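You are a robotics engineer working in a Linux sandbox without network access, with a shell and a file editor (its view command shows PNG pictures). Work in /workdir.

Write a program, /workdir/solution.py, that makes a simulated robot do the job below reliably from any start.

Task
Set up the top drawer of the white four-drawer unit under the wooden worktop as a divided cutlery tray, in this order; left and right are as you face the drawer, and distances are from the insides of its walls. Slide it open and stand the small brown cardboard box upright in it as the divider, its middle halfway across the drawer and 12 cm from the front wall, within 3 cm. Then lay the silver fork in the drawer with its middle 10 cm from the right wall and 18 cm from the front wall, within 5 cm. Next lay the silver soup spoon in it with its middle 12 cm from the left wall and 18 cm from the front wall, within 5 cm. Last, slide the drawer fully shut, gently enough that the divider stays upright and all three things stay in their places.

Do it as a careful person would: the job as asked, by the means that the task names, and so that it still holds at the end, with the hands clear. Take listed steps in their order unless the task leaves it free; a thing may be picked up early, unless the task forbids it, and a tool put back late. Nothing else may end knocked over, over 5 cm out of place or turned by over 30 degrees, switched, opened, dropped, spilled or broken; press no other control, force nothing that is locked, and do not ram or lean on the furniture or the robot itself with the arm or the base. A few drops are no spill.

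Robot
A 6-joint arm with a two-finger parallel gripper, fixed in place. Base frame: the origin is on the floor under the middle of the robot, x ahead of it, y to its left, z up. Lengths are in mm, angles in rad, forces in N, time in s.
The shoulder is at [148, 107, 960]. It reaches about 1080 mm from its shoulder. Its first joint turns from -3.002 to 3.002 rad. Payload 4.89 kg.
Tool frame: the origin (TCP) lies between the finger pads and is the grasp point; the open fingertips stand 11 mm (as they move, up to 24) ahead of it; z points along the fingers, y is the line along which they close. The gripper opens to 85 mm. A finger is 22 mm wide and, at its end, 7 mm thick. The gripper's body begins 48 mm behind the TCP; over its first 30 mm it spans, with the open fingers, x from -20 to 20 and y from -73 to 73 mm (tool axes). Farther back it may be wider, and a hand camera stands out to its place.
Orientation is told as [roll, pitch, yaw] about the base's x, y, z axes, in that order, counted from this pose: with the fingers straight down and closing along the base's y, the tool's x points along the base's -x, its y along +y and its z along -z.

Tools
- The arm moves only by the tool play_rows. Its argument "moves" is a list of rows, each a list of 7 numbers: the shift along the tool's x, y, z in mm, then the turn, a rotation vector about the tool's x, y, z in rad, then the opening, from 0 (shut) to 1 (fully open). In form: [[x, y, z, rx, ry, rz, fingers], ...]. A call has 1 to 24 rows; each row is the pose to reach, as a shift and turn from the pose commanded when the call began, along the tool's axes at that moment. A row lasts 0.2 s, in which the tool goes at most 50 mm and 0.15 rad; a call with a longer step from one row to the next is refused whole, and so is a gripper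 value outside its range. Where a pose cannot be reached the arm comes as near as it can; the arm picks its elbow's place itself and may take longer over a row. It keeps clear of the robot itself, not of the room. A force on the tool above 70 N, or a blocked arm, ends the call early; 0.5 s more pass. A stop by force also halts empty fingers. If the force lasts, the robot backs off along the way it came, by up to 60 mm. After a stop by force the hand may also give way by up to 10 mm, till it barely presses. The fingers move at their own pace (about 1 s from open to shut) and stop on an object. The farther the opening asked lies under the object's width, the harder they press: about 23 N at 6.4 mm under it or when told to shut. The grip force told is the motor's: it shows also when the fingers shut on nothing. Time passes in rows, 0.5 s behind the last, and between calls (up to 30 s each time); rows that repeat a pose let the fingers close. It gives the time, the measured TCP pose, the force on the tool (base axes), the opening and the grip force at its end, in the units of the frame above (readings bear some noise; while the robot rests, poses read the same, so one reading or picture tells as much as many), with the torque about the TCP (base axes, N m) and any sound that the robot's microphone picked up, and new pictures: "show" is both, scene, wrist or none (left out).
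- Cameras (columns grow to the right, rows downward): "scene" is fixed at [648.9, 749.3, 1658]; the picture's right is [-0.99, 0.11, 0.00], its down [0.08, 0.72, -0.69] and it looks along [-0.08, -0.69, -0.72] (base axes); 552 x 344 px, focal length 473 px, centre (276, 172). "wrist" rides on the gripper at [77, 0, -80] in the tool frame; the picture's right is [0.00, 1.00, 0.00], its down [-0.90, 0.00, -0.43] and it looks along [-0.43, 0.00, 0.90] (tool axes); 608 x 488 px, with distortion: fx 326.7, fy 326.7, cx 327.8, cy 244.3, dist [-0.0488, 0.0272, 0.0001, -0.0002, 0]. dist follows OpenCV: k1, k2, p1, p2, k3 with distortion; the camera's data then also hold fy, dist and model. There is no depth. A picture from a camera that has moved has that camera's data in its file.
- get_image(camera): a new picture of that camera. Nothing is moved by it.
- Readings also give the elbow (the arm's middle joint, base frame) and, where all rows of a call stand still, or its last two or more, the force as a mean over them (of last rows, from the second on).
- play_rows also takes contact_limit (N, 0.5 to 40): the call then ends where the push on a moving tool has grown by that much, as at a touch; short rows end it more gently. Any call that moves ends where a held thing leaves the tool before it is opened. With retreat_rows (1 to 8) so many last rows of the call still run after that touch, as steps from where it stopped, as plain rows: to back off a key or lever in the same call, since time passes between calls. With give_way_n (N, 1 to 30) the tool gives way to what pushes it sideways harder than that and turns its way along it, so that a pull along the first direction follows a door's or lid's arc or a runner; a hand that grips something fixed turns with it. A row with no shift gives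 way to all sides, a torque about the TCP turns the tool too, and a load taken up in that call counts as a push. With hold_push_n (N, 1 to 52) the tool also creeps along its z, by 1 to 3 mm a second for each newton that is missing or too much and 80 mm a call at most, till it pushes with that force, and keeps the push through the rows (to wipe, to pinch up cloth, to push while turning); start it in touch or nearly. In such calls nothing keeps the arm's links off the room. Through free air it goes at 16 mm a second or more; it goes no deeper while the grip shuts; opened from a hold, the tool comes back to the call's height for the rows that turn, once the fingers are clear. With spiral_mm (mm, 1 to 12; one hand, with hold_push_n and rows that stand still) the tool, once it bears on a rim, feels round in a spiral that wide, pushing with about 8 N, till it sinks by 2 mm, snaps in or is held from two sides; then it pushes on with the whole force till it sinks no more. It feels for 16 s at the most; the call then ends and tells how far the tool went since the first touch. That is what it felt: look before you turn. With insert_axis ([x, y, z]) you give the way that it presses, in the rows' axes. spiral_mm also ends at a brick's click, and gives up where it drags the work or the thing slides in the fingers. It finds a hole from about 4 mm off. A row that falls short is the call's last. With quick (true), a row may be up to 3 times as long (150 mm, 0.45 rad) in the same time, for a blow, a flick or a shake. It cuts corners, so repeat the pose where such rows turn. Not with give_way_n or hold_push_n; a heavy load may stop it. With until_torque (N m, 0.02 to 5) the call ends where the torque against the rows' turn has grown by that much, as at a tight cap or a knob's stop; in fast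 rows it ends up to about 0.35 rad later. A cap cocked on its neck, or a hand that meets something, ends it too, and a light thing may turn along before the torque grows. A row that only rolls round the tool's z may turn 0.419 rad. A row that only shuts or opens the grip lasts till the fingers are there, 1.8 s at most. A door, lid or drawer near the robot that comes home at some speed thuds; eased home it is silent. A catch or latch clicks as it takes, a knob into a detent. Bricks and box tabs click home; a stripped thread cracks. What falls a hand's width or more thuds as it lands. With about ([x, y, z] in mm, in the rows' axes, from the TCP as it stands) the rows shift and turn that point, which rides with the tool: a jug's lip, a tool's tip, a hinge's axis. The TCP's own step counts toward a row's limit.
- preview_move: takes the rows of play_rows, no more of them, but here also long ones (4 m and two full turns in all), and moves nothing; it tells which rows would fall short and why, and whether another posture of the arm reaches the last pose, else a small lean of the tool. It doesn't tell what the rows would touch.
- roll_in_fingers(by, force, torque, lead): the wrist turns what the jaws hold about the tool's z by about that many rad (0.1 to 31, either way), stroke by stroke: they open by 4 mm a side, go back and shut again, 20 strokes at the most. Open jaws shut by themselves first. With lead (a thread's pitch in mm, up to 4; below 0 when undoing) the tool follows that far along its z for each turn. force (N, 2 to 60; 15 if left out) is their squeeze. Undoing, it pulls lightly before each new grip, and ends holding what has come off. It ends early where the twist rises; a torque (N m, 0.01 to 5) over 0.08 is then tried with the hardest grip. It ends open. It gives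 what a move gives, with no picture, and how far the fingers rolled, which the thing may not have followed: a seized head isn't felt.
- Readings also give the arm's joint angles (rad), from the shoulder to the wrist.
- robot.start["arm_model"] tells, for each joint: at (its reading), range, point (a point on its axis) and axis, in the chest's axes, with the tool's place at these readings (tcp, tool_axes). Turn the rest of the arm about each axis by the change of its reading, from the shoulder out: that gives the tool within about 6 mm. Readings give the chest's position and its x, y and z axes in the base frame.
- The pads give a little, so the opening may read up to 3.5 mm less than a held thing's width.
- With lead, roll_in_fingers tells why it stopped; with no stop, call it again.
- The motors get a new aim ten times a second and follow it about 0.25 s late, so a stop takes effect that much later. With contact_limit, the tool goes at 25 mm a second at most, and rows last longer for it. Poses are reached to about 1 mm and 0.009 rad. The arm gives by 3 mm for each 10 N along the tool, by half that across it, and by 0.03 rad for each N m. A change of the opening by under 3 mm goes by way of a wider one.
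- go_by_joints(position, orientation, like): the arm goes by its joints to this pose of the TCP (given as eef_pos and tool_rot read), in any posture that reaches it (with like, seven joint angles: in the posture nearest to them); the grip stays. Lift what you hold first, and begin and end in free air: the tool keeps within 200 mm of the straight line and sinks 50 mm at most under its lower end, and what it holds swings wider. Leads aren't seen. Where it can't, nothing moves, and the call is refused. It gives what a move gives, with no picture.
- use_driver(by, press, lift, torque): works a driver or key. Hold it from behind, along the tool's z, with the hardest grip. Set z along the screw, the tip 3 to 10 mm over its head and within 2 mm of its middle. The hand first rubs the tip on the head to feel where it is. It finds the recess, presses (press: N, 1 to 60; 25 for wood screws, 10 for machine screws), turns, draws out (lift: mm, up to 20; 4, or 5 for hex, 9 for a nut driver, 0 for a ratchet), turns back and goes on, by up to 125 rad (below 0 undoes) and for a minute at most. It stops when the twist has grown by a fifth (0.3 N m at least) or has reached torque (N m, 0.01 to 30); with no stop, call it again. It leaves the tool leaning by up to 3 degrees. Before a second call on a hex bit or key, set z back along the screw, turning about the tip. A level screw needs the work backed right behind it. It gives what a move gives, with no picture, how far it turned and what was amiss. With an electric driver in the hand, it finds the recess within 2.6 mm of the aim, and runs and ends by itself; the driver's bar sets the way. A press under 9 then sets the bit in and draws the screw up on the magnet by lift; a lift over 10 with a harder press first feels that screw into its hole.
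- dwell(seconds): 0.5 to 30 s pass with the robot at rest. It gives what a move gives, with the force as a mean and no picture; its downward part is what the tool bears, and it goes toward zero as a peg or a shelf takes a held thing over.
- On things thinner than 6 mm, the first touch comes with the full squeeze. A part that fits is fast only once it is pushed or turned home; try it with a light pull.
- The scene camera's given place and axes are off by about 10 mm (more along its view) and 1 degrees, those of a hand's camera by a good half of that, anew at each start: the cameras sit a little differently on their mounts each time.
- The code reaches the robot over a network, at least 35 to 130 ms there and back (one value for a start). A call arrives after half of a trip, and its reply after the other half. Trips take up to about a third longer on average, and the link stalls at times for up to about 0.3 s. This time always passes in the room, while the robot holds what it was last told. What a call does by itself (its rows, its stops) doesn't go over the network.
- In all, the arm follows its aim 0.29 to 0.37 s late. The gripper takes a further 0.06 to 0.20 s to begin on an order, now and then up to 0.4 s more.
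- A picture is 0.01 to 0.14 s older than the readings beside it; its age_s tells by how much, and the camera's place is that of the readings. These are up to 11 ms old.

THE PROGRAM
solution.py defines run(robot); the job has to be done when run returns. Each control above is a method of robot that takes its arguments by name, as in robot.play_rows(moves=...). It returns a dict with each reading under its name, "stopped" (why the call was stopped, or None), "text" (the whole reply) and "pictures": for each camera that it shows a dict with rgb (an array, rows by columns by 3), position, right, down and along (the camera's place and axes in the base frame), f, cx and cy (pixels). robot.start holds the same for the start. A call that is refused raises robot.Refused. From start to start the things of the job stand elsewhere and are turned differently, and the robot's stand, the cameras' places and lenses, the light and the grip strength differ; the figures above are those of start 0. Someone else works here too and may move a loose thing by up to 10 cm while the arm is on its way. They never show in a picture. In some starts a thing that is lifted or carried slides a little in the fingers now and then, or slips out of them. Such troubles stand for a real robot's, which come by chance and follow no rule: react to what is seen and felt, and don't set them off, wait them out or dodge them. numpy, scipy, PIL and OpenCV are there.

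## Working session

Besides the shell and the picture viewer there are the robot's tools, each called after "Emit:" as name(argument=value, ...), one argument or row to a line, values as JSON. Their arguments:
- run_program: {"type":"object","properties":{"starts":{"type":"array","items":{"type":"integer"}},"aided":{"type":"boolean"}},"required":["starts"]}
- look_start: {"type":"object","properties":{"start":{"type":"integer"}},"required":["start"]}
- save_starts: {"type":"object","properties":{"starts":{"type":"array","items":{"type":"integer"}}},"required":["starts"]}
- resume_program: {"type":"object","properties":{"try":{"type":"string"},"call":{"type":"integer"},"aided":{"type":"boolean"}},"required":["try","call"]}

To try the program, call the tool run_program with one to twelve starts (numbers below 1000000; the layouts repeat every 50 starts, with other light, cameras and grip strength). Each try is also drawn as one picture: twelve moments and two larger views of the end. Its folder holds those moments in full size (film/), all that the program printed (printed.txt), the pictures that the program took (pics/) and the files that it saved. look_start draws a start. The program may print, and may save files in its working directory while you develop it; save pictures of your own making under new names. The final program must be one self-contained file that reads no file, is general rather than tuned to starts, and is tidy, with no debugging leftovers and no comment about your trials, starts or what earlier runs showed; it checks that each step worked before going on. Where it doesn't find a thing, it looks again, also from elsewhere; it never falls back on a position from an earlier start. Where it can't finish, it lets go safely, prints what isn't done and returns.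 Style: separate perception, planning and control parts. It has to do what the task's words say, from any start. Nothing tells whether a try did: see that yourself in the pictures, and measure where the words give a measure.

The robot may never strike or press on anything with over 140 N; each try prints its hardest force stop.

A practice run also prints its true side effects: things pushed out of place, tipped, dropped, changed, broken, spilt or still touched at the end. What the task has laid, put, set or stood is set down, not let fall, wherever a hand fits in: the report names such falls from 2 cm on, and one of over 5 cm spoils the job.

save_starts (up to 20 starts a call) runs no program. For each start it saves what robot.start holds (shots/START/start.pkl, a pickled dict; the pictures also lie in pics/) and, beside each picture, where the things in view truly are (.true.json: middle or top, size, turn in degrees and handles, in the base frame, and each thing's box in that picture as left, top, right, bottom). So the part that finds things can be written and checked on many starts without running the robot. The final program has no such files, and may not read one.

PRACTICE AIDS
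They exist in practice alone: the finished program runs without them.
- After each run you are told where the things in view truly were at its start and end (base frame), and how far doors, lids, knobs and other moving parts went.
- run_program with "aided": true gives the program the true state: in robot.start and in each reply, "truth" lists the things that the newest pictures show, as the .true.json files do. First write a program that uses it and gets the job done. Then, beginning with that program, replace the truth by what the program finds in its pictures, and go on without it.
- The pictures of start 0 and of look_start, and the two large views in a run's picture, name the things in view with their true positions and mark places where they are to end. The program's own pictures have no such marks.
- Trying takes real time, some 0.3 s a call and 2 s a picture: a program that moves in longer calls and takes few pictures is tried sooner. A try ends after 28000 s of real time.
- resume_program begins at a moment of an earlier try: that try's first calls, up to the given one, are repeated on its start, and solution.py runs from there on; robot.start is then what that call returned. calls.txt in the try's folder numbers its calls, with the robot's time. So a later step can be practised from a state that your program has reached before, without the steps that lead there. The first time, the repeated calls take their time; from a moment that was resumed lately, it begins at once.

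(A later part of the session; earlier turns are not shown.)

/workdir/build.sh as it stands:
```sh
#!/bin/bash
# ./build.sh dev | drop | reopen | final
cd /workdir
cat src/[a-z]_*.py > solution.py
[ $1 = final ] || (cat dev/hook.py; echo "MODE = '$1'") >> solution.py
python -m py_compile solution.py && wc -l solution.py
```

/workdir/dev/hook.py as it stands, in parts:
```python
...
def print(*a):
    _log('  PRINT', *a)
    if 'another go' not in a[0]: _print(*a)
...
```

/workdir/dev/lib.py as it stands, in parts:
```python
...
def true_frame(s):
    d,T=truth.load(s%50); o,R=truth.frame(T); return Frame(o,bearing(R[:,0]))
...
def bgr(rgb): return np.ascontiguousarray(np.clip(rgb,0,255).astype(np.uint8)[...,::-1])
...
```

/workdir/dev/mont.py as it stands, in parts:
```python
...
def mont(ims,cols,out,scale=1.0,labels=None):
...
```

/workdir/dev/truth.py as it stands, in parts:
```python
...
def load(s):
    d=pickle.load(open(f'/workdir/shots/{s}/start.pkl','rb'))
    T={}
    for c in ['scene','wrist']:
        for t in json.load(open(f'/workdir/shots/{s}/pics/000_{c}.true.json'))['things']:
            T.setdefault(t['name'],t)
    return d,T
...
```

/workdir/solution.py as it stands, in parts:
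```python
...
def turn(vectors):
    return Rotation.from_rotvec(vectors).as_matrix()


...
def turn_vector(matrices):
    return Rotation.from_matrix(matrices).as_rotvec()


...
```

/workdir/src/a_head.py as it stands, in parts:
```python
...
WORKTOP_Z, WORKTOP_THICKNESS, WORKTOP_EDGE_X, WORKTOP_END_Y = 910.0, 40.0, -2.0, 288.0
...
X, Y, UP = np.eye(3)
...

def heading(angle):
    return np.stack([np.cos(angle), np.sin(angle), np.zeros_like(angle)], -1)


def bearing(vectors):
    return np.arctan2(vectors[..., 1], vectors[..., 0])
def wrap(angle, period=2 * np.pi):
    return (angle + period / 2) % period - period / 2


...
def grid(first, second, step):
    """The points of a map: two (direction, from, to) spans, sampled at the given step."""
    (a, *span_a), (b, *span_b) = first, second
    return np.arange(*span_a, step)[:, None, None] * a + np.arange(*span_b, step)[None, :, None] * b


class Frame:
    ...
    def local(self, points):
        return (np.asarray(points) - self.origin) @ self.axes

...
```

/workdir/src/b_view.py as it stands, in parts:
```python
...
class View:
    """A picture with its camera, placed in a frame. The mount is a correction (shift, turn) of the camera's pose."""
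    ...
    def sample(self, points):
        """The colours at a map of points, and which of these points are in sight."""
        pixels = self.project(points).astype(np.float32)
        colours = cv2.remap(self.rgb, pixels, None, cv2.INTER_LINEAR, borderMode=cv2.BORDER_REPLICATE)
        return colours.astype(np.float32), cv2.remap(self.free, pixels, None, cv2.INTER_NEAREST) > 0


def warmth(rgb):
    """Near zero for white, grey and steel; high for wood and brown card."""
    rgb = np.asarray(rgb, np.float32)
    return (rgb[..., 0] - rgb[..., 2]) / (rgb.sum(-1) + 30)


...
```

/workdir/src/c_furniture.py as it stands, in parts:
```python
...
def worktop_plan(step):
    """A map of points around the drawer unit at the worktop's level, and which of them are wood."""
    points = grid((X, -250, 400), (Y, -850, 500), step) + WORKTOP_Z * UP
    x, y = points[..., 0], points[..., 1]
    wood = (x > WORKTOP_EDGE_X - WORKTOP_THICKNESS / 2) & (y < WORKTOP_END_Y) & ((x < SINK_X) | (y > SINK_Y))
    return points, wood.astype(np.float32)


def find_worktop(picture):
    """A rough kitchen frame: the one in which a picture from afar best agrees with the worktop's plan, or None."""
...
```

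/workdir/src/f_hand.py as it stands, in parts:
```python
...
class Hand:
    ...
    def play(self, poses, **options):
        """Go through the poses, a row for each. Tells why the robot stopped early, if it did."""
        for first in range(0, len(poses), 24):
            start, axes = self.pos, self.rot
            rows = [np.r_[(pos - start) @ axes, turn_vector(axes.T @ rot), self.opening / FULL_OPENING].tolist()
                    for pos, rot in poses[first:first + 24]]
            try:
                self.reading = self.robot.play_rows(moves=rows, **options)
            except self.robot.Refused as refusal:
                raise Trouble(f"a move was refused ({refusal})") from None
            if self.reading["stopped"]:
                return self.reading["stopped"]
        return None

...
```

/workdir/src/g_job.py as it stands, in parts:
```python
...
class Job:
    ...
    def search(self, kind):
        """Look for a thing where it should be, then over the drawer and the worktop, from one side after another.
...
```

```bash
cd /workdir; cat dev/lk.sh; grep -n -E "PRINT|PLAN|PLACE|SEEN" runs/017_start39/log.txt | cut -c1-200 | sed -n 5,60p
```

```text
#!/bin/bash
# lk.sh dir pattern before after : compact log round a pattern
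grep -B$3 -A$4 -- "$2" /workdir/runs/$1/log.txt | grep -v "travel\|let_go\|SEEN\|ERR" | sed -E "s/put_away>have_a_go>(move>)?//; s/take>take/take/; s/set_down>set_down/set/; s/find>search>shots_from//; s/ ff [0-9.]*//; s/[][(),']//g; s/stopped in row/STOP/; s/: the force on the tool.*/ F/; s/\.[0-9]( |$)/\1/g" | cut -c1-140
40:  PLAN box lean0 roll0 skew0 w58 pick [158.1, -182.2, 956.0] wary True
48:  PLACE [-182.8, 0.0, 806.0] goal [-182.8, 0.0, 796.0] 0 72
56:  SEEN [('box', [-181.1, -0.6, 796.0], 0, 72)]
59:  PLAN fork lean0 roll0 skew0 w43 pick [173.3, -56.6, 934.0] wary True
64:  PRINT The fork needs another go: it is no longer where it was.
68:  SEEN [('spoon', [303.4, -189.8, 919.0], 36, 18), ('fork', [157.2, 21.4, 921.0], -141, 22)]
73:  SEEN [('box', [-180.6, -0.6, 796.0], 0, 72)]
76:  PLAN fork lean0 roll0 skew0 w43 pick [157.2, 21.4, 934.0] wary True
86:  PLACE [-122.8, -123.0, 784.0] goal [-122.8, -123.0, 771.0] 180 22
94:  SEEN [('box', [-181.1, -0.6, 796.0], 0, 72), ('fork', [-123.8, -123.0, 771.0], 179, 22)]
98:  PLAN spoon lean20 roll0 skew0 w43 pick [302.1, -190.7, 936.3] wary True
108:  PRINT The spoon needs another go: a move was cut short (stopped in row 9: the held thing left the tool; the commanded pose is now the measured one).
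113:  SEEN [('spoon', [250.2, -147.5, 919.0], 29, 18)]
117:  SEEN [('box', [-181.2, -1.1, 796.0], 0, 72), ('fork', [-125.6, -122.7, 771.0], -180, 22)]
121:  PLAN spoon lean10 roll0 skew0 w43 pick [249.8, -147.8, 935.5] wary True
131:  PRINT The spoon needs another go: a move was cut short (stopped in row 14: the held thing left the tool; the commanded pose is now the measured one).
136:  SEEN []
139:  SEEN [('box', [-181.8, 0.9, 796.0], 0, 72), ('fork', [-126.3, -122.5, 771.0], 179, 22)]
144:  SEEN [('spoon', [111.0, -22.4, 919.0], 20, 18)]
148:  SEEN [('box', [-182.6, 0.5, 796.0], 0, 72), ('fork', [-123.3, -121.6, 771.0], 179, 22)]
152:  PLAN spoon lean0 roll0 skew0 w43 pick [111.0, -22.4, 934.0] wary True
162:  PRINT The spoon needs another go: a move was cut short (stopped in row 8: the held thing left the tool; the commanded pose is now the measured one).
167:  SEEN [('spoon', [71.4, 1.8, 919.0], 11, 18), ('box', [-180.0, -1.0, 796.0], -1, 72)]
172:  SEEN [('fork', [-126.8, -124.5, 771.0], 179, 22)]
175:  PLAN spoon lean0 roll0 skew0 w43 pick [71.4, 1.8, 934.0] wary True
185:  PLACE [-122.8, 103.0, 784.0] goal [-122.8, 103.0, 769.0] 0 18
193:  SEEN [('box', [-181.0, -1.0, 796.0], 0, 72), ('spoon', [-127.4, 101.3, 769.0], -3, 18)]
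198:  SEEN [('fork', [-125.8, -125.0, 771.0], 179, 22), ('spoon', [-122.9, 103.8, 769.0], -1, 18)]
212:  PRINT The cutlery tray is set up and the drawer is shut.
224:  SEEN [('box', [-180.8, -0.6, 796.0], 0, 72), ('fork', [-125.0, -121.7, 771.0], 180, 22), ('spoon', [-124.8, 102.8, 769.0], -1, 18)]
```

```bash
cd /workdir; sed -n 98,192p runs/017_start39/log.txt | grep -v "SEEN\|ERR" | sed -E "s/put_away>have_a_go>(move>)?//; s/take>take/take/; s/set_down>set_down/set/; s/find>search>shots_from//; s/[][(),']//g; s/stopped in row/STOP/; s/: the force on the tool.*/ F/; s/\.[0-9]( |$)/\1/g" | cut -c1-170; cat runs/017_start39/printed.txt; ls runs/017_start39
```

```text
  PLAN spoon lean20 roll0 skew0 w43 pick 302 -190 936 wary True
66 170 take 1 3 pos 287 -200 1036 F 0 0 0 w 42 ff 0  
67 shot 17 wrist take stock -181 -0 795 0 0 fork -126 -123 770 180 0 soup  302 -190 919 36 0
68 174 take 19 3 pos 299 -193 943 F 0 -0 0 w 42 ff 0  
69 shot 18 wrist take stock -181 -0 795 0 0 fork -126 -123 770 180 0 soup  302 -190 919 36 0
70 176 take 8 2 pos 301 -191 934 F 1 -0 0 w 42 ff 0 STOP 7 F
71 177 take 1  pos 301 -190 937 F 0 0 -0 w 42 ff 0  
72 179 take 1  pos 301 -190 937 F 0 -0 -0 w 7 ff 37  
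73 181 take 5  pos 296 -196 980 F 0 -0 0 w 7 ff 37  
74 183 carry>travel 24  pos 217 -72 989 F 0 1 0 w 0 ff 30 STOP 9: the held thing left the tool; the commanded pose is now the measured one 
  PRINT The spoon needs another go: a move was cut short STOP 9: the held thing left the tool; the commanded pose is now the measured one.
75 184 let_go 1  pos 217 -74 990 F -0 -0 0 w 23 ff 0  
76 187 let_go 13 8 pos 208 -79 1050 F -0 0 -0 w 23 ff 0  
77 193 >face>travel 21  pos 273 -174 1092 F 0 0 0 w 85 ff 0  
78 shot 19 wrist  stock -181 -0 795 0 0 fork -126 -123 770 180 0 soup  248 -147 919 30 4
79 200 >face>travel 17  pos -209 16 970 F -0 0 0 w 85 ff 0  
80 shot 20 wrist  stock -181 -0 795 0 0 fork -126 -123 770 180 0 soup  248 -147 919 30 4
81 208 travel 20  pos 243 -151 1033 F 0 -0 -0 w 43 ff 0  
  PLAN spoon lean10 roll0 skew0 w43 pick 249 -147 935 wary True
82 209 take 1 3 pos 243 -151 1035 F 0 -0 0 w 43 ff 0  
83 shot 21 wrist take stock -181 -0 795 0 0 fork -126 -123 770 180 0 soup  248 -147 919 30 4
84 214 take 19 3 pos 249 -148 943 F 0 0 0 w 43 ff 0  
85 shot 22 wrist take stock -181 -0 795 0 0 fork -126 -123 770 180 0 soup  248 -147 919 30 4
86 216 take 9 2 pos 250 -149 933 F -0 0 1 w 43 ff 0 STOP 8 F
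87 217 take 1  pos 248 -147 936 F -0 -0 1 w 43 ff 0  
88 219 take 1  pos 248 -147 936 F 0 0 -0 w 7 ff 38  
89 220 take 5  pos 247 -149 980 F 0 0 -0 w 7 ff 38  
90 224 carry>travel 22  pos 63 34 993 F -0 -0 1 w 0 ff 29 STOP 14: the held thing left the tool; the commanded pose is now the measured one 
  PRINT The spoon needs another go: a move was cut short STOP 14: the held thing left the tool; the commanded pose is now the measured one.
91 225 let_go 1  pos 64 33 993 F -0 0 0 w 24 ff 0  
92 228 let_go 13 8 pos 59 33 1053 F -0 0 0 w 24 ff 0  
93 231 >face>travel 8  pos 203 -166 1091 F 0 -0 0 w 85 ff 0  
94 shot 23 wrist  stock -181 -0 795 0 0 fork -126 -123 770 180 0 soup  111 -21 919 19 13
95 236 >face>travel 13  pos -187 0 1003 F -0 0 0 w 85 ff 0  
96 shot 24 wrist  stock -181 -0 795 0 0 fork -126 -123 770 180 0 soup  111 -21 919 19 13
97 243 >face>travel 11  pos 73 -190 1153 F -0 0 0 w 85 ff 0  
98 shot 25 wrist  stock -181 -0 795 0 0 fork -126 -123 770 180 0 soup  111 -21 919 19 13
99 249 >face>travel 13  pos -226 19 967 F -1 0 0 w 85 ff 0  
100 shot 26 wrist  stock -181 -0 795 0 0 fork -126 -123 770 180 0 soup  111 -21 919 19 13
101 255 travel 11  pos 110 -23 1032 F -0 0 0 w 43 ff 0  
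  PLAN spoon lean0 roll0 skew0 w43 pick 111 -22 934 wary True
102 256 take 1 3 pos 111 -21 1033 F 0 0 0 w 43 ff 0  
103 shot 27 wrist take stock -181 -0 795 0 0 fork -126 -123 770 180 0 soup  111 -21 919 19 13
104 260 take 19 3 pos 110 -22 942 F -0 -0 -0 w 43 ff 0  
105 shot 28 wrist take stock -181 -0 795 0 0 fork -126 -123 770 180 0 soup  111 -21 919 19 13
106 263 take 9 2 pos 112 -22 932 F -0 -0 0 w 43 ff 0 STOP 8 F
107 264 take 1  pos 110 -23 934 F 0 0 0 w 43 ff 0  
108 265 take 1  pos 111 -23 934 F -0 0 0 w 7 ff 38  
109 267 take 5  pos 111 -20 978 F -0 -0 0 w 7 ff 38  
110 269 carry>travel 13  pos 15 45 984 F 0 0 1 w 0 ff 30 STOP 8: the held thing left the tool; the commanded pose is now the measured one 
  PRINT The spoon needs another go: a move was cut short STOP 8: the held thing left the tool; the commanded pose is now the measured one.
111 270 let_go 1  pos 16 44 983 F 0 -0 0 w 24 ff 0  
112 274 let_go 13 8 pos 16 45 1043 F 0 0 0 w 24 ff 0  
113 277 >face>travel 13  pos 111 -65 1092 F 0 0 0 w 84 ff 0  
114 shot 29 wrist  stock -181 -0 795 0 0 fork -126 -123 770 180 0 soup  69 2 919 10 4
115 286 >face>travel 9  pos -104 -167 940 F 0 -0 -0 w 84 ff 0  
116 shot 30 wrist  stock -181 -0 795 0 0 fork -126 -123 770 180 0 soup  69 2 919 10 4
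117 292 travel 9  pos 70 1 1034 F -0 0 0 w 43 ff 0  
  PLAN spoon lean0 roll0 skew0 w43 pick 71 1 934 wary True
118 293 take 1 3 pos 72 1 1034 F 0 0 -0 w 43 ff 0  
119 shot 31 wrist take stock -181 -0 795 0 0 fork -126 -123 770 180 0 soup  69 2 919 10 4
120 297 take 19 3 pos 70 2 942 F 0 0 -1 w 43 ff 0  
121 shot 32 wrist take stock -181 -0 795 0 0 fork -126 -123 770 180 0 soup  69 2 919 10 4
122 300 take 9 2 pos 71 0 932 F 0 -0 0 w 43 ff 0 STOP 7 F
123 300 take 1  pos 71 1 935 F 0 0 0 w 43 ff 0  
124 302 take 1  pos 71 2 935 F -0 0 0 w 7 ff 38  
125 304 take 5  pos 71 2 979 F -0 0 0 w 7 ff 38  
126 307 carry>travel 11  pos -122 103 977 F 0 -0 -0 w 7 ff 38  
  PLACE -122 103 784 goal -122 103 769 0 18
127 312 set 24 3 pos -121 102 859 F 0 -0 -0 w 7 ff 38  
128 315 set 13 3 pos -124 102 794 F -0 -0 -0 w 7 ff 38  
129 317 set 12 2 pos -123 103 784 F 0 -0 0 w 7 ff 38 STOP 7 F
130 319 set 1  pos -123 103 784 F 0 0 -0 w 32 ff 0  
131 321 set 7  pos -123 102 885 F 0 0 0 w 32 ff 0  
132 325 >face>travel 15  pos -122 61 940 F -0 -0 -0 w 85 ff 0  
133 shot 33 wrist  stock -181 -0 795 0 0 fork -126 -123 770 180 0 soup  -124 103 769 0 4
The cutlery tray is set up and the drawer is shut.
calls.txt
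film
film.png
log.txt
pics
printed.txt
shots.pkl
solution.py
```

```bash
cd /workdir; cat > dev/slips.py <<'E'
import glob,re,collections,sys
C=collections.Counter(); N=collections.Counter()
for d in sorted(sum((glob.glob(f'/workdir/runs/{p}_start*') for p in sys.argv[1:]),[])):
    try: L=open(d+'/log.txt').read().split('\n')
    except OSError: continue
    kind=None; out=[]
    for i,l in enumerate(L):
        if l.startswith('  PLAN'): kind=l.split()[1]; plan=' '.join(l.split()[2:5]); N[kind]+=1
        if l.startswith('  PRINT') and 'another go' in l and 'no longer' not in l and 'dropped' not in l:
            prev=L[i-1]; ph=prev.split()[2].split('>')[3:5] if len(prev.split())>2 else ''
            w=re.search(r' w ([\d.]+)',prev)
            out.append(f"{kind}[{plan}] {'>'.join(ph)} w{w and w[1]} {'left' if 'left the tool' in l else l.split(': ',1)[1][:30]}"); C[kind]+=1
    if out: print(d.split('/')[-1],' | '.join(out))
print(C,N)
E
python dev/slips.py 011 012 013 016 017
```

```text
012_start4 box[lean10 roll10 skew0] travel w0.0 left | spoon[lean20 roll0 skew0] travel w0.0 left
013_start13 box[lean20 roll20 skew0] set_down w0.0 it isn't properly in the finge
013_start15 fork[lean20 roll0 skew0] set_down w0.0 it isn't properly in the finge
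013_start18 box[lean10 roll10 skew0] travel w0.4 it isn't properly in the finge
016_start27 box[lean0 roll0 skew0] set_down>set_down w23.6 it came to rest too high. | spoon[lean49 roll0 skew24] set_down>set_down w32.7 the arm fell short of a pose.
016_start29 spoon[lean0 roll0 skew0] carry>travel w0.2 left
016_start30 box[lean10 roll10 skew0] set_down>set_down w0.0 it isn't properly in the finge | spoon[lean30 roll0 skew12] take>take w0.0 left | spoon[lean30 roll0 skew0] set_down>set_down w0.1 it isn't properly in the finge
016_start33 spoon[lean20 roll0 skew0] carry>travel w0.0 left | spoon[lean10 roll0 skew0] take>take w0.0 it isn't properly in the finge | spoon[lean10 roll0 skew0] set_down>set_down w0.0 it isn't properly in the finge
016_start36 spoon[lean10 roll0 skew0] carry>travel w0.2 left
017_start39 spoon[lean20 roll0 skew0] carry>travel w0.0 left | spoon[lean10 roll0 skew0] carry>travel w0.0 left | spoon[lean0 roll0 skew0] carry>travel w0.0 left
017_start41 spoon[lean20 roll0 skew12] carry>travel w0.0 left
017_start47 box[lean0 roll0 skew0] set_down>set_down w23.8 it came to rest too high.
Counter({'spoon': 13, 'box': 6, 'fork': 1}) Counter({'spoon': 75, 'box': 65, 'fork': 53})
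```

```bash
cd /workdir; python - <<'E'
def sub(path,a,b):
    s=open(path).read(); assert s.count(a)==1,(path,a,s.count(a)); open(path,'w').write(s.replace(a,b))
sub('src/f_hand.py','''        start, axes = self.pos, self.rot
        swing = np.zeros(3) if rot is None else turn_vector(axes.T @ rot)
        return [(start + (pos - start) * share, axes @ turn(swing * share)) for share in np.arange(1, count + 1) / count]
''','''        start, axes, shares = self.pos, self.rot, np.arange(1, count + 1) / count
        swing = np.zeros(3) if rot is None else turn_vector(axes.T @ rot)
        return [(start + (pos - start) * share, axes @ turn(swing * share)) for share in shares]
''')
E
./build.sh final; awk 'length>120{print FILENAME": "FNR": "length}' solution.py; python -m pyflakes solution.py 2>&1 | head; python - <<'E'
import ast,re,collections
s=open('/workdir/solution.py').read(); t=ast.parse(s)
words=collections.Counter(re.findall(r'[A-Za-z_]\w*',s))
names=set()
for n in ast.walk(t):
    if isinstance(n,(ast.FunctionDef,ast.ClassDef)): names.add(n.name)
    elif isinstance(n,ast.Name) and isinstance(n.ctx,ast.Store): names.add(n.id)
    elif isinstance(n,ast.Attribute) and isinstance(n.ctx,ast.Store): names.add(n.attr)
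    elif isinstance(n,ast.alias): names.add((n.asname or n.name).split('.')[0])
    elif isinstance(n,ast.arg): names.add(n.arg)
print('used once:',[n for n in names if words[n]<2])
E
grep -n -i -E "truth|open\(|pickle|debug|trial|start [0-9]|TODO" solution.py; tail -c 300 solution.py
```

```text
1502 solution.py
python3.13: No module named pyflakes
used once: ['heading', '__getitem__']
           step()
        except Trouble as trouble:
            with suppress(Trouble):
                job.let_go()
            print(f"Stopped: {trouble}. Not done: {', '.join(name for name, _ in steps[done:])}.")
            return
    print("The cutlery tray is set up and the drawer is shut.")
```

```bash
cd /workdir; python - <<'E'
def sub(path,a,b):
    s=open(path).read(); assert s.count(a)==1,(path,a,s.count(a)); open(path,'w').write(s.replace(a,b))
sub('src/a_head.py','''def heading(angle):
    return np.stack([np.cos(angle), np.sin(angle), np.zeros_like(angle)], -1)


''','')
E
./build.sh final; grep -c "heading" solution.py
```

```text
1498 solution.py
0
```

Emit:
run_program(
  starts=[100,101,102,103,104,105,106,107,108,109,110,111],
)

```text
start 100: the program ran to its end; ended at 268 s after 106 calls; force stops 0; side effects: none; picture: runs/018_start100/film.png
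truly, at the start (base frame, mm): top drawer middle [1017.0, -181.0, 778.0], slid to 0.0 (shut 0.0, open 475.0); stock cube box middle [840.0, -151.0, 946.0], turned -135.0 degrees; fork middle [916.0, -103.0, 921.0], turned -45.0 degrees; soup spoon middle [867.0, -361.0, 919.0], turned -139.0 degrees
truly, at the end (base frame, mm): top drawer middle [1017.0, -181.0, 778.0], slid to -0.0 (shut 0.0, open 475.0)
truly, parts that move: top drawer slides from 0 (shut) to 475 (open) mm: 0 at the start, 0 to 370.6 on the way, -0 at the end; kettle switch turns from 0 (shut) to 14 (open) degrees: 0 at the start, 0 to 0 on the way, 0 at the end; kettle lid turns from 0 (shut) to 82 (open) degrees: -0 at the start, -0 to -0 on the way, -0 at the end; second drawer slides from 0 (shut) to 475 (open) mm: 0 at the start, 0 to 0 on the way, 0 at the end; third drawer slides from 0 (shut) to 475 (open) mm: 0 at the start, 0 to 0 on the way, 0 at the end
The spoon needs another go: a move was cut short (stopped in row 17: the held thing left the tool; the commanded pose is now the measured one).
The cutlery tray is set up and the drawer is shut.

start 101: the program ran to its end; ended at 324 s after 131 calls; force stops 0; side effects: none; picture: runs/018_start101/film.png
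truly, at the start (base frame, mm): top drawer middle [946.0, -393.0, 778.0], slid to 0.0 (shut 0.0, open 475.0); stock cube box middle [714.0, -389.0, 946.0], turned -135.0 degrees; fork middle [752.0, -279.0, 921.0], turned 53.0 degrees; soup spoon middle [750.0, -455.0, 919.0], turned -124.0 degrees
truly, at the end (base frame, mm): top drawer middle [946.0, -393.0, 778.0], slid to 0.0 (shut 0.0, open 475.0)
truly, parts that move: top drawer slides from 0 (shut) to 475 (open) mm: 0 at the start, 0 to 370.1 on the way, 0 at the end; kettle switch turns from 0 (shut) to 14 (open) degrees: 0 at the start, 0 to 0 on the way, 0 at the end; second drawer slides from 0 (shut) to 475 (open) mm: 0 at the start, 0 to 0 on the way, 0 at the end; third drawer slides from 0 (shut) to 475 (open) mm: 0 at the start, 0 to 0 on the way, 0 at the end
The box needs another go: it came to rest too high.
The spoon needs another go: it isn't properly in the fingers.
The spoon needs another go: it isn't properly in the fingers.
The cutlery tray is set up and the drawer is shut.

start 102: the program ran to its end; ended at 260 s after 100 calls; force stops 0; side effects: none; picture: runs/018_start102/film.png
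truly, at the start (base frame, mm): top drawer middle [805.0, -464.0, 778.0], slid to 0.0 (shut 0.0, open 475.0); stock cube box middle [652.0, -543.0, 946.0], turned -135.0 degrees; fork middle [723.0, -445.0, 921.0], turned 139.0 degrees; soup spoon middle [608.0, -684.0, 919.0], turned 131.0 degrees
truly, at the end (base frame, mm): top drawer middle [805.0, -464.0, 778.0], slid to 0.0 (shut 0.0, open 475.0)
truly, parts that move: top drawer slides from 0 (shut) to 475 (open) mm: 0 at the start, 0 to 368.6 on the way, 0 at the end; kettle switch turns from 0 (shut) to 14 (open) degrees: 0 at the start, 0 to 0 on the way, 0 at the end; kettle lid turns from 0 (shut) to 82 (open) degrees: -0 at the start, -0 to -0 on the way, -0 at the end; second drawer slides from 0 (shut) to 475 (open) mm: 0 at the start, 0 to 0 on the way, 0 at the end; third drawer slides from 0 (shut) to 475 (open) mm: 0 at the start, 0 to 0 on the way, 0 at the end; tap spout turns from 0 (shut) to 60 (open) degrees: 0 at the start, 0 to 0 on the way, 0 at the end
The fork needs another go: it is no longer where it was.
The cutlery tray is set up and the drawer is shut.

start 103: the program ran to its end; ended at 36 s after 19 calls; force stops 0; side effects: none; picture: runs/018_start103/film.png
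truly, at the start (base frame, mm): top drawer middle [946.0, -393.0, 778.0], slid to 0.0 (shut 0.0, open 475.0); stock cube box middle [764.0, -471.0, 946.0], turned -135.0 degrees; fork middle [902.0, -355.0, 921.0], turned -126.0 degrees; soup spoon middle [780.0, -655.0, 919.0], turned 105.0 degrees
truly, at the end (base frame, mm): top drawer middle [946.0, -393.0, 778.0], slid to 0.0 (shut 0.0, open 475.0); stock cube box middle [764.0, -471.0, 946.0], turned -135.0 degrees; fork middle [902.0, -355.0, 921.0], turned -126.0 degrees; soup spoon middle [780.0, -655.0, 919.0], turned 105.0 degrees; sink stopper middle [831.0, -929.0, 926.0], turned -135.0 degrees; sponge middle [941.0, -685.0, 926.0]
truly, parts that move: top drawer slides from 0 (shut) to 475 (open) mm: 0 at the start, 0 to 0 on the way, 0 at the end; kettle switch turns from 0 (shut) to 14 (open) degrees: 0 at the start, 0 to 0 on the way, 0 at the end; kettle lid turns from 0 (shut) to 82 (open) degrees: -0 at the start, -0 to -0 on the way, -0 at the end
Stopped: the drawer wasn't found. Not done: finding the drawer and the things, opening the drawer, standing the box in it, laying the fork in it, laying the spoon in it, shutting the drawer.

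start 104: the program ran to its end; ended at 233 s after 87 calls; force stops 0; side effects: none; picture: runs/018_start104/film.png
truly, at the start (base frame, mm): top drawer middle [997.0, 441.0, 778.0], slid to 0.0 (shut 0.0, open 475.0); stock cube box middle [892.0, 242.0, 946.0], turned -90.0 degrees; fork middle [921.0, 394.0, 921.0], turned -122.0 degrees; soup spoon middle [990.0, 114.0, 919.0], turned -160.0 degrees
truly, at the end (base frame, mm): top drawer middle [997.0, 441.0, 778.0], slid to 0.0 (shut 0.0, open 475.0)
truly, parts that move: top drawer slides from 0 (shut) to 475 (open) mm: 0 at the start, 0 to 370.3 on the way, 0 at the end; kettle switch turns from 0 (shut) to 14 (open) degrees: 0 at the start, 0 to 0 on the way, 0 at the end; second drawer slides from 0 (shut) to 475 (open) mm: 0 at the start, 0 to 0 on the way, 0 at the end; third drawer slides from 0 (shut) to 475 (open) mm: 0 at the start, 0 to 0 on the way, 0 at the end
The cutlery tray is set up and the drawer is shut.

start 105: the program ran to its end; ended at 297 s after 119 calls; force stops 0; side effects: none; picture: runs/018_start105/film.png
truly, at the start (base frame, mm): top drawer middle [997.0, -159.0, 778.0], slid to 0.0 (shut 0.0, open 475.0); stock cube box middle [860.0, -329.0, 946.0], turned -90.0 degrees; fork middle [819.0, -173.0, 921.0], turned -30.0 degrees; soup spoon middle [984.0, -400.0, 919.0], turned 80.0 degrees
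truly, at the end (base frame, mm): top drawer middle [997.0, -159.0, 778.0], slid to -0.0 (shut 0.0, open 475.0)
truly, parts that move: top drawer slides from 0 (shut) to 475 (open) mm: 0 at the start, 0 to 368.9 on the way, -0 at the end; kettle switch turns from 0 (shut) to 14 (open) degrees: 0 at the start, 0 to 0 on the way, 0 at the end; kettle lid turns from 0 (shut) to 82 (open) degrees: -0 at the start, -0 to -0 on the way, -0 at the end; second drawer slides from 0 (shut) to 475 (open) mm: 0 at the start, 0 to 0 on the way, 0 at the end; third drawer slides from 0 (shut) to 475 (open) mm: 0 at the start, 0 to 0 on the way, 0 at the end
The cutlery tray is set up and the drawer is shut.

start 106: the program ran to its end; ended at 261 s after 101 calls; force stops 0; side effects: none; picture: runs/018_start106/film.png
truly, at the start (base frame, mm): top drawer middle [946.0, -464.0, 778.0], slid to 0.0 (shut 0.0, open 475.0); stock cube box middle [828.0, -511.0, 946.0], turned -135.0 degrees; fork middle [810.0, -399.0, 921.0], turned 37.0 degrees; soup spoon middle [826.0, -699.0, 919.0], turned -176.0 degrees
truly, at the end (base frame, mm): top drawer middle [946.0, -464.0, 778.0], slid to -0.0 (shut 0.0, open 475.0)
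truly, parts that move: top drawer slides from 0 (shut) to 475 (open) mm: 0 at the start, 0 to 370.7 on the way, -0 at the end; kettle switch turns from 0 (shut) to 14 (open) degrees: 0 at the start, 0 to 0 on the way, 0 at the end; kettle lid turns from 0 (shut) to 82 (open) degrees: -0 at the start, -0 to -0 on the way, -0 at the end; second drawer slides from 0 (shut) to 475 (open) mm: 0 at the start, 0 to 0 on the way, 0 at the end; third drawer slides from 0 (shut) to 475 (open) mm: 0 at the start, 0 to 0 on the way, 0 at the end; tap spout turns from 0 (shut) to 60 (open) degrees: 0 at the start, 0 to 0 on the way, 0 at the end
The cutlery tray is set up and the drawer is shut.

start 107: the program ran to its end; ended at 438 s after 180 calls; force stops 0; side effects: none; picture: runs/018_start107/film.png
truly, at the start (base frame, mm): top drawer middle [997.0, 41.0, 778.0], slid to 0.0 (shut 0.0, open 475.0); stock cube box middle [812.0, -158.0, 946.0], turned -90.0 degrees; fork middle [942.0, 21.0, 921.0], turned -76.0 degrees; soup spoon middle [1072.0, -230.0, 919.0], turned -5.0 degrees
truly, at the end (base frame, mm): top drawer middle [997.0, 41.0, 778.0], slid to 0.0 (shut 0.0, open 475.0)
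truly, parts that move: top drawer slides from 0 (shut) to 475 (open) mm: 0 at the start, 0 to 367.1 on the way, 0 at the end; kettle switch turns from 0 (shut) to 14 (open) degrees: 0 at the start, 0 to 0 on the way, 0 at the end; kettle lid turns from 0 (shut) to 82 (open) degrees: -0 at the start, -0 to -0 on the way, -0 at the end; second drawer slides from 0 (shut) to 475 (open) mm: 0 at the start, 0 to 0 on the way, 0 at the end; third drawer slides from 0 (shut) to 475 (open) mm: 0 at the start, 0 to 0 on the way, 0 at the end; tap spout turns from 0 (shut) to 60 (open) degrees: 0 at the start, 0 to 0 on the way, 0 at the end
The fork needs another go: it isn't properly in the fingers.
The fork needs another go: a move was cut short (stopped in row 15: the held thing left the tool; the commanded pose is now the measured one).
The fork needs another go: it is no longer where it was.
The fork needs another go: a move was cut short (stopped in row 9: the held thing left the tool; the commanded pose is now the measured one).
The fork needs another go: it isn't properly in the fingers.
The cutlery tray is set up and the drawer is shut.

start 108: the program ran to its end; ended at 277 s after 103 calls; force stops 0; side effects: none; picture: runs/018_start108/film.png
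truly, at the start (base frame, mm): top drawer middle [1017.0, -605.0, 778.0], slid to 0.0 (shut 0.0, open 475.0); stock cube box middle [861.0, -550.0, 946.0], turned -135.0 degrees; fork middle [935.0, -541.0, 921.0], turned -132.0 degrees; soup spoon middle [680.0, -701.0, 919.0], turned 140.0 degrees
truly, at the end (base frame, mm): top drawer middle [1017.0, -605.0, 778.0], slid to 0.0 (shut 0.0, open 475.0)
truly, parts that move: top drawer slides from 0 (shut) to 475 (open) mm: 0 at the start, 0 to 369.2 on the way, 0 at the end; kettle switch turns from 0 (shut) to 14 (open) degrees: 0 at the start, 0 to 0 on the way, 0 at the end; kettle lid turns from 0 (shut) to 82 (open) degrees: -0 at the start, -0 to -0 on the way, -0 at the end; second drawer slides from 0 (shut) to 475 (open) mm: 0 at the start, 0 to 0 on the way, 0 at the end; third drawer slides from 0 (shut) to 475 (open) mm: 0 at the start, 0 to 0 on the way, 0 at the end
The cutlery tray is set up and the drawer is shut.

start 109: the program ran to its end; ended at 246 s after 95 calls; force stops 0; side effects: none; picture: runs/018_start109/film.png
truly, at the start (base frame, mm): top drawer middle [1047.0, 291.0, 778.0], slid to 0.0 (shut 0.0, open 475.0); stock cube box middle [898.0, 176.0, 946.0], turned -90.0 degrees; fork middle [1012.0, 267.0, 921.0], turned -78.0 degrees; soup spoon middle [1073.0, -9.0, 919.0], turned -140.0 degrees
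truly, at the end (base frame, mm): top drawer middle [1047.0, 291.0, 778.0], slid to -0.0 (shut 0.0, open 475.0)
truly, parts that move: top drawer slides from 0 (shut) to 475 (open) mm: 0 at the start, 0 to 371.4 on the way, -0 at the end; kettle switch turns from 0 (shut) to 14 (open) degrees: 0 at the start, 0 to 0 on the way, 0 at the end; kettle lid turns from 0 (shut) to 82 (open) degrees: -0 at the start, -0 to -0 on the way, -0 at the end; second drawer slides from 0 (shut) to 475 (open) mm: 0 at the start, 0 to 0 on the way, 0 at the end; third drawer slides from 0 (shut) to 475 (open) mm: 0 at the start, 0 to 0 on the way, 0 at the end; tap spout turns from 0 (shut) to 60 (open) degrees: 0 at the start, 0 to 0 on the way, 0 at the end
The spoon needs another go: it is no longer where it was.
The cutlery tray is set up and the drawer is shut.

start 110: the program ran to its end; ended at 229 s after 93 calls; force stops 0; side effects: none; picture: runs/018_start110/film.png
truly, at the start (base frame, mm): top drawer middle [1097.0, -59.0, 778.0], slid to 0.0 (shut 0.0, open 475.0); stock cube box middle [987.0, -228.0, 946.0], turned -90.0 degrees; fork middle [925.0, -93.0, 921.0], turned -152.0 degrees; soup spoon middle [917.0, -356.0, 919.0], turned -23.0 degrees
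truly, at the end (base frame, mm): top drawer middle [1097.0, -59.0, 778.0], slid to 0.0 (shut 0.0, open 475.0)
truly, parts that move: top drawer slides from 0 (shut) to 475 (open) mm: 0 at the start, 0 to 368.7 on the way, 0 at the end; kettle switch turns from 0 (shut) to 14 (open) degrees: 0 at the start, 0 to 0 on the way, 0 at the end; kettle lid turns from 0 (shut) to 82 (open) degrees: -0 at the start, -0 to -0 on the way, -0 at the end; second drawer slides from 0 (shut) to 475 (open) mm: 0 at the start, 0 to 0 on the way, 0 at the end; third drawer slides from 0 (shut) to 475 (open) mm: 0 at the start, 0 to 0 on the way, 0 at the end
The cutlery tray is set up and the drawer is shut.

start 111: the program ran to its end; ended at 32 s after 14 calls; force stops 0; side effects: none; picture: runs/018_start111/film.png
truly, at the start (base frame, mm): top drawer middle [391.0, -947.0, 778.0], slid to 0.0 (shut 0.0, open 475.0); stock cube box middle [191.0, -805.0, 946.0], turned 180.0 degrees; fork middle [386.0, -869.0, 921.0], turned -163.0 degrees; soup spoon middle [203.0, -925.0, 919.0], turned 122.0 degrees
truly, at the end (base frame, mm): top drawer middle [391.0, -947.0, 778.0], slid to 0.0 (shut 0.0, open 475.0); stock cube box middle [191.0, -805.0, 946.0], turned 180.0 degrees; fork middle [386.0, -869.0, 921.0], turned -163.0 degrees; soup spoon middle [203.0, -925.0, 919.0], turned 122.0 degrees; sponge middle [188.0, -1150.0, 926.0]
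truly, parts that move: top drawer slides from 0 (shut) to 475 (open) mm: 0 at the start, 0 to 0 on the way, 0 at the end; kettle switch turns from 0 (shut) to 14 (open) degrees: 0 at the start, 0 to 0 on the way, 0 at the end; kettle lid turns from 0 (shut) to 82 (open) degrees: -0 at the start, -0 to -0 on the way, -0 at the end
Stopped: the drawer wasn't found. Not done: finding the drawer and the things, opening the drawer, standing the box in it, laying the fork in it, laying the spoon in it, shutting the drawer.
```

```bash
cd /workdir; ls runs/018_start103/pics runs/018_start111/pics; cut -c1-120 runs/018_start111/calls.txt; cat dev/mont.py; cat runs/018_start111/pics/$(ls runs/018_start111/pics | grep json | tail -1)
```

```text
runs/018_start103/pics:
000_scene.json
000_scene.png
000_wrist.json
000_wrist.png
002_scene.json
002_scene.png
005_wrist.json
005_wrist.png
007_wrist.json
007_wrist.png
010_wrist.json
010_wrist.png
013_wrist.json
013_wrist.png
016_wrist.json
016_wrist.png
018_wrist.json
018_wrist.png
020_wrist.json
020_wrist.png
022_wrist.json
022_wrist.png

runs/018_start111/pics:
000_scene.json
000_scene.png
000_wrist.json
000_wrist.png
002_scene.json
002_scene.png
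005_wrist.json
005_wrist.png
009_wrist.json
009_wrist.png
013_wrist.json
013_wrist.png
016_wrist.json
016_wrist.png
018_wrist.json
018_wrist.png
1 0.9 s play_rows
2 1.0 s get_image
3 7.5 s play_rows
4 7.6 s get_image
5 13.4 s play_rows
6 16.9 s play_rows
7 17.0 s get_image
8 22.9 s play_rows
9 26.4 s play_rows
10 26.5 s get_image
11 28.6 s play_rows
12 28.7 s get_image
13 32.2 s play_rows
14 32.3 s get_image
import sys,cv2,numpy as np
def mont(ims,cols,out,scale=1.0,labels=None):
    ims=[cv2.resize(i,None,fx=scale,fy=scale,interpolation=cv2.INTER_AREA if scale<1 else cv2.INTER_CUBIC) for i in ims]
    h=max(i.shape[0] for i in ims); w=max(i.shape[1] for i in ims)
    rows=(len(ims)+cols-1)//cols
    M=np.zeros((rows*h,cols*w,3),np.uint8)
    for k,i in enumerate(ims):
        if i.ndim==2: i=cv2.cvtColor(i,cv2.COLOR_GRAY2BGR)
        i=i.copy()
        if labels is not None: cv2.putText(i,str(labels[k]),(4,16),0,0.55,(0,0,255),2)
        M[k//cols*h:k//cols*h+i.shape[0],k%cols*w:k%cols*w+i.shape[1]]=i
    cv2.imwrite(out,M)
def plot(curves,x0,x1,y0,y1,tick,W=1600,H=230):
    im=np.full((H,W,3),255,np.uint8); rs=np.random.RandomState(0)
    for t in np.arange(np.ceil(x0/tick)*tick,x1,tick):
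        u=int((t-x0)/(x1-x0)*W); cv2.line(im,(u,0),(u,H),(220,220,220)); cv2.putText(im,f'{t:.0f}',(u,H-4),0,0.4,(0,0,0))
    for x,y in curves:
        ok=np.isfinite(y); p=np.c_[(x[ok]-x0)/(x1-x0)*W,H-(y[ok]-y0)/(y1-y0)*H].astype(np.int32)
        cv2.polylines(im,[p],False,[int(c) for c in rs.randint(0,200,3)],1)
    return im
{"position": [5.8, -960.3, 1217.4], "right": [-0.8671, 0.498, -0.011], "down": [0.498, 0.8672, 0.0082], "along": [0.0136, 0.0016, -0.9999], "f": 326.7, "cx": 327.8, "cy": 244.3, "fy": 326.7, "dist": [-0.0488, 0.0272, 0.0001, -0.0002, 0], "model": "radial", "age_s": 0.039}
```

```bash
cd /workdir; cat > dev/pics.py <<'E'
import sys,glob,cv2; sys.path.insert(0,'/workdir/dev')
from mont import mont
# pics.py scale cols DIR:first:last ...
ims=[];lab=[]
for a in sys.argv[3:]:
    d,i,j=a.split(':'); F=sorted(glob.glob(f'/workdir/runs/{d}/pics/*.png'))[int(i):int(j) if j else None]
    ims+=[cv2.imread(f) for f in F]; lab+=[d.split('start')[1]+' '+f.split('/')[-1][:-4] for f in F]
mont(ims,int(sys.argv[2]),'/workdir/view/a.png',float(sys.argv[1]),lab)
E
python dev/pics.py 0.62 5 018_start103:2: 018_start111:2:
```

```text
(no output)
```

View /workdir/view/a.png

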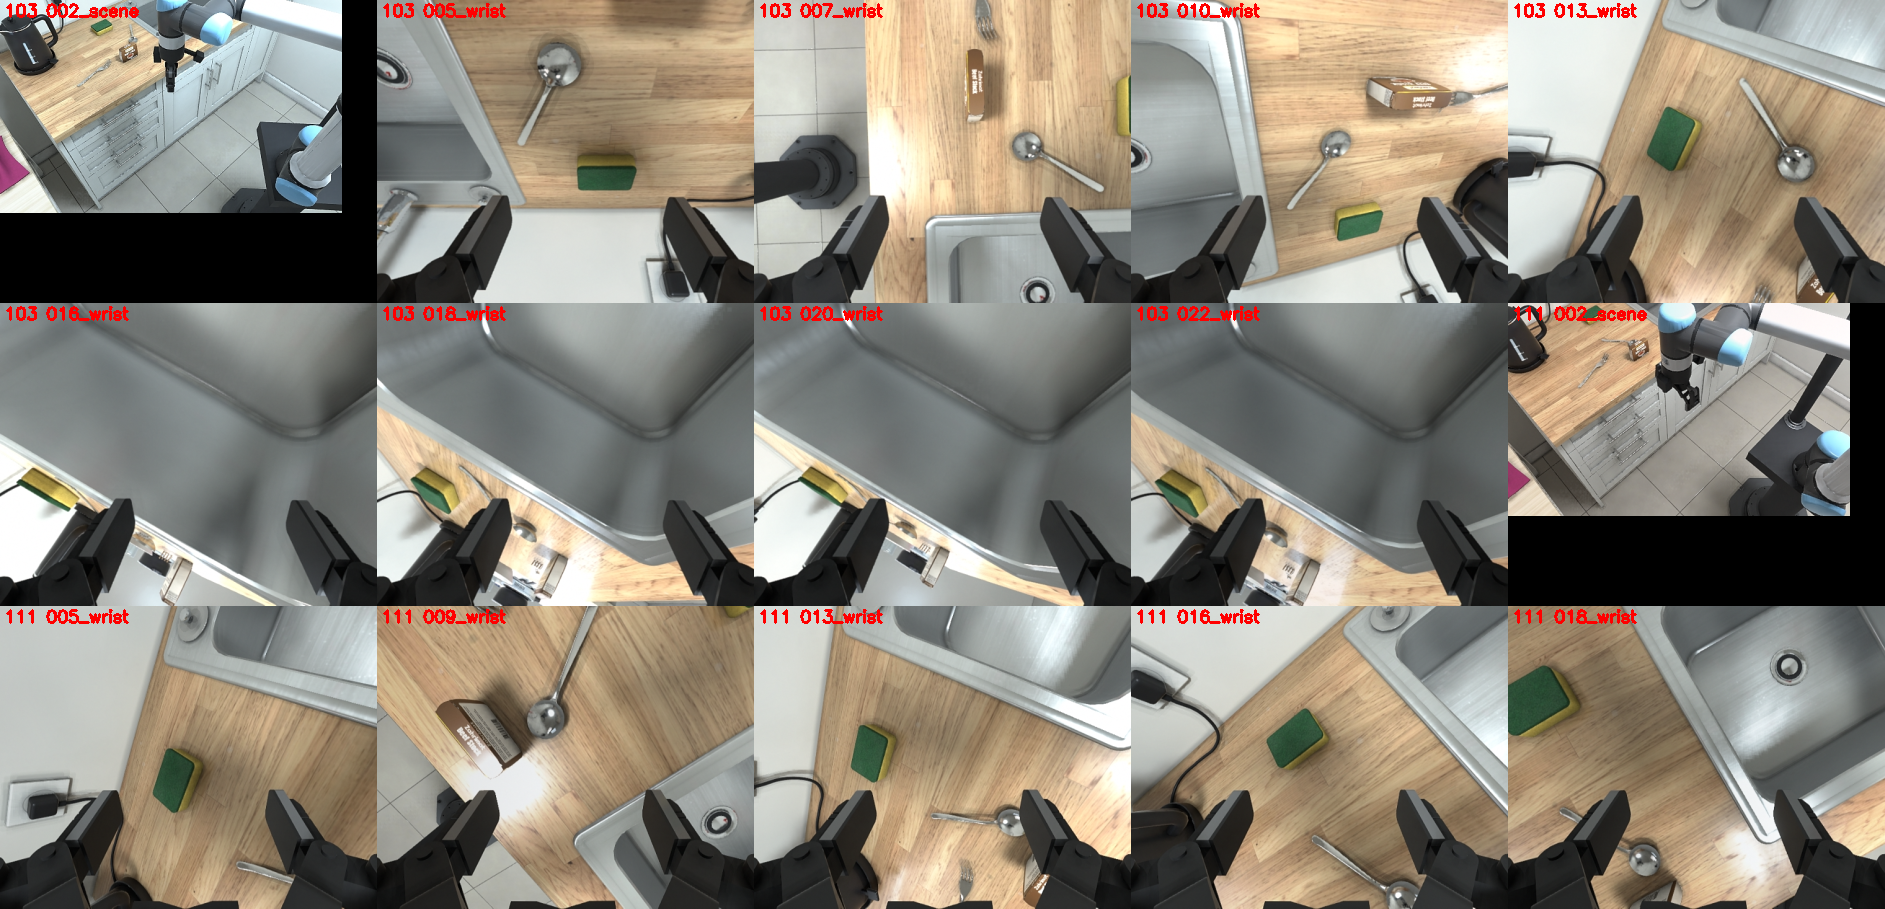

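Emit:
save_starts(
  starts=[1000,1001,1002,1003,1004,1005,1006,1007,1008,1009,1010,1011,1012,1013,1014,1015,1016,1017,1018,1019],
)

```text
shots/1000: start.pkl, pics/000_scene.true.json, pics/000_wrist.true.json
shots/1001: start.pkl, pics/000_scene.true.json, pics/000_wrist.true.json
shots/1002: start.pkl, pics/000_scene.true.json, pics/000_wrist.true.json
shots/1003: start.pkl, pics/000_scene.true.json, pics/000_wrist.true.json
shots/1004: start.pkl, pics/000_scene.true.json, pics/000_wrist.true.json
shots/1005: start.pkl, pics/000_scene.true.json, pics/000_wrist.true.json
shots/1006: start.pkl, pics/000_scene.true.json, pics/000_wrist.true.json
shots/1007: start.pkl, pics/000_scene.true.json, pics/000_wrist.true.json
shots/1008: start.pkl, pics/000_scene.true.json, pics/000_wrist.true.json
shots/1009: start.pkl, pics/000_scene.true.json, pics/000_wrist.true.json
shots/1010: start.pkl, pics/000_scene.true.json, pics/000_wrist.true.json
shots/1011: start.pkl, pics/000_scene.true.json, pics/000_wrist.true.json
shots/1012: start.pkl, pics/000_scene.true.json, pics/000_wrist.true.json
shots/1013: start.pkl, pics/000_scene.true.json, pics/000_wrist.true.json
shots/1014: start.pkl, pics/000_scene.true.json, pics/000_wrist.true.json
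shots/1015: start.pkl, pics/000_scene.true.json, pics/000_wrist.true.json
shots/1016: start.pkl, pics/000_scene.true.json, pics/000_wrist.true.json
shots/1017: start.pkl, pics/000_scene.true.json, pics/000_wrist.true.json
shots/1018: start.pkl, pics/000_scene.true.json, pics/000_wrist.true.json
shots/1019: start.pkl, pics/000_scene.true.json, pics/000_wrist.true.json
```

```bash
cd /workdir/dev; cat truth.py; cat > w1.py <<'E'
from lib import *
import json
def load_pic(p):
    d=json.load(open(p[:-4]+'.json')); d['rgb']=cv2.imread(p)[...,::-1].copy(); return d
if __name__=='__main__':
    ims=[]
    for s in (103,111,100,107):
        pic=load_pic(f'../runs/018_start{s}/pics/002_scene.png'); f=find_worktop(pic); t=true_frame(s)
        print(s,t.local(f.origin).round(),round(np.degrees(wrap(f.angle-t.angle))))
        pts=grid((X,-500,800),(Y,-1100,900),4.0)+WORKTOP_Z*UP
        rgb,seen=View(pic,t).sample(pts); im=bgr(rgb*seen[...,None])
        P,wood=worktop_plan(4.0)
        for fr,col in ((t,(0,255,0)),(f,(0,0,255))):
            m=cv2.findContours(wood.astype(np.uint8),cv2.RETR_LIST,cv2.CHAIN_APPROX_SIMPLE)[0][0][:,0]
            q=t.local(fr.origin+P[m[:,1],m[:,0]]@fr.axes.T); cv2.polylines(im,[((q-pts[0,0])[:,1::-1]/4).astype(np.int32)],True,col,1)
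        w=warmth(rgb)*seen
        ims+=[im,np.uint8(np.clip(w*1000,0,255))]
    mont(ims,4,'../view/a.png',0.95)
E
python w1.py
```

```text
import pickle,json,numpy as np
def load(s):
    d=pickle.load(open(f'/workdir/shots/{s}/start.pkl','rb'))
    T={}
    for c in ['scene','wrist']:
        for t in json.load(open(f'/workdir/shots/{s}/pics/000_{c}.true.json'))['things']:
            T.setdefault(t['name'],t)
    return d,T
def frame(T):
    D=T['top drawer']; a=np.array(D['axis']); a/=np.linalg.norm(a)
    h=np.array(D['handles'][0]); 
    inw=-a; left=np.cross([0,0,1],inw)
    return np.array([h[0],h[1],0]),np.stack([inw,left,[0,0,1]],1)
103 [ 239. -371.    0.] 88
111 [ 255. -377.    0.] 86
100 [-30.  -9.   0.] 2
107 [-47. -42.   0.] 1
```

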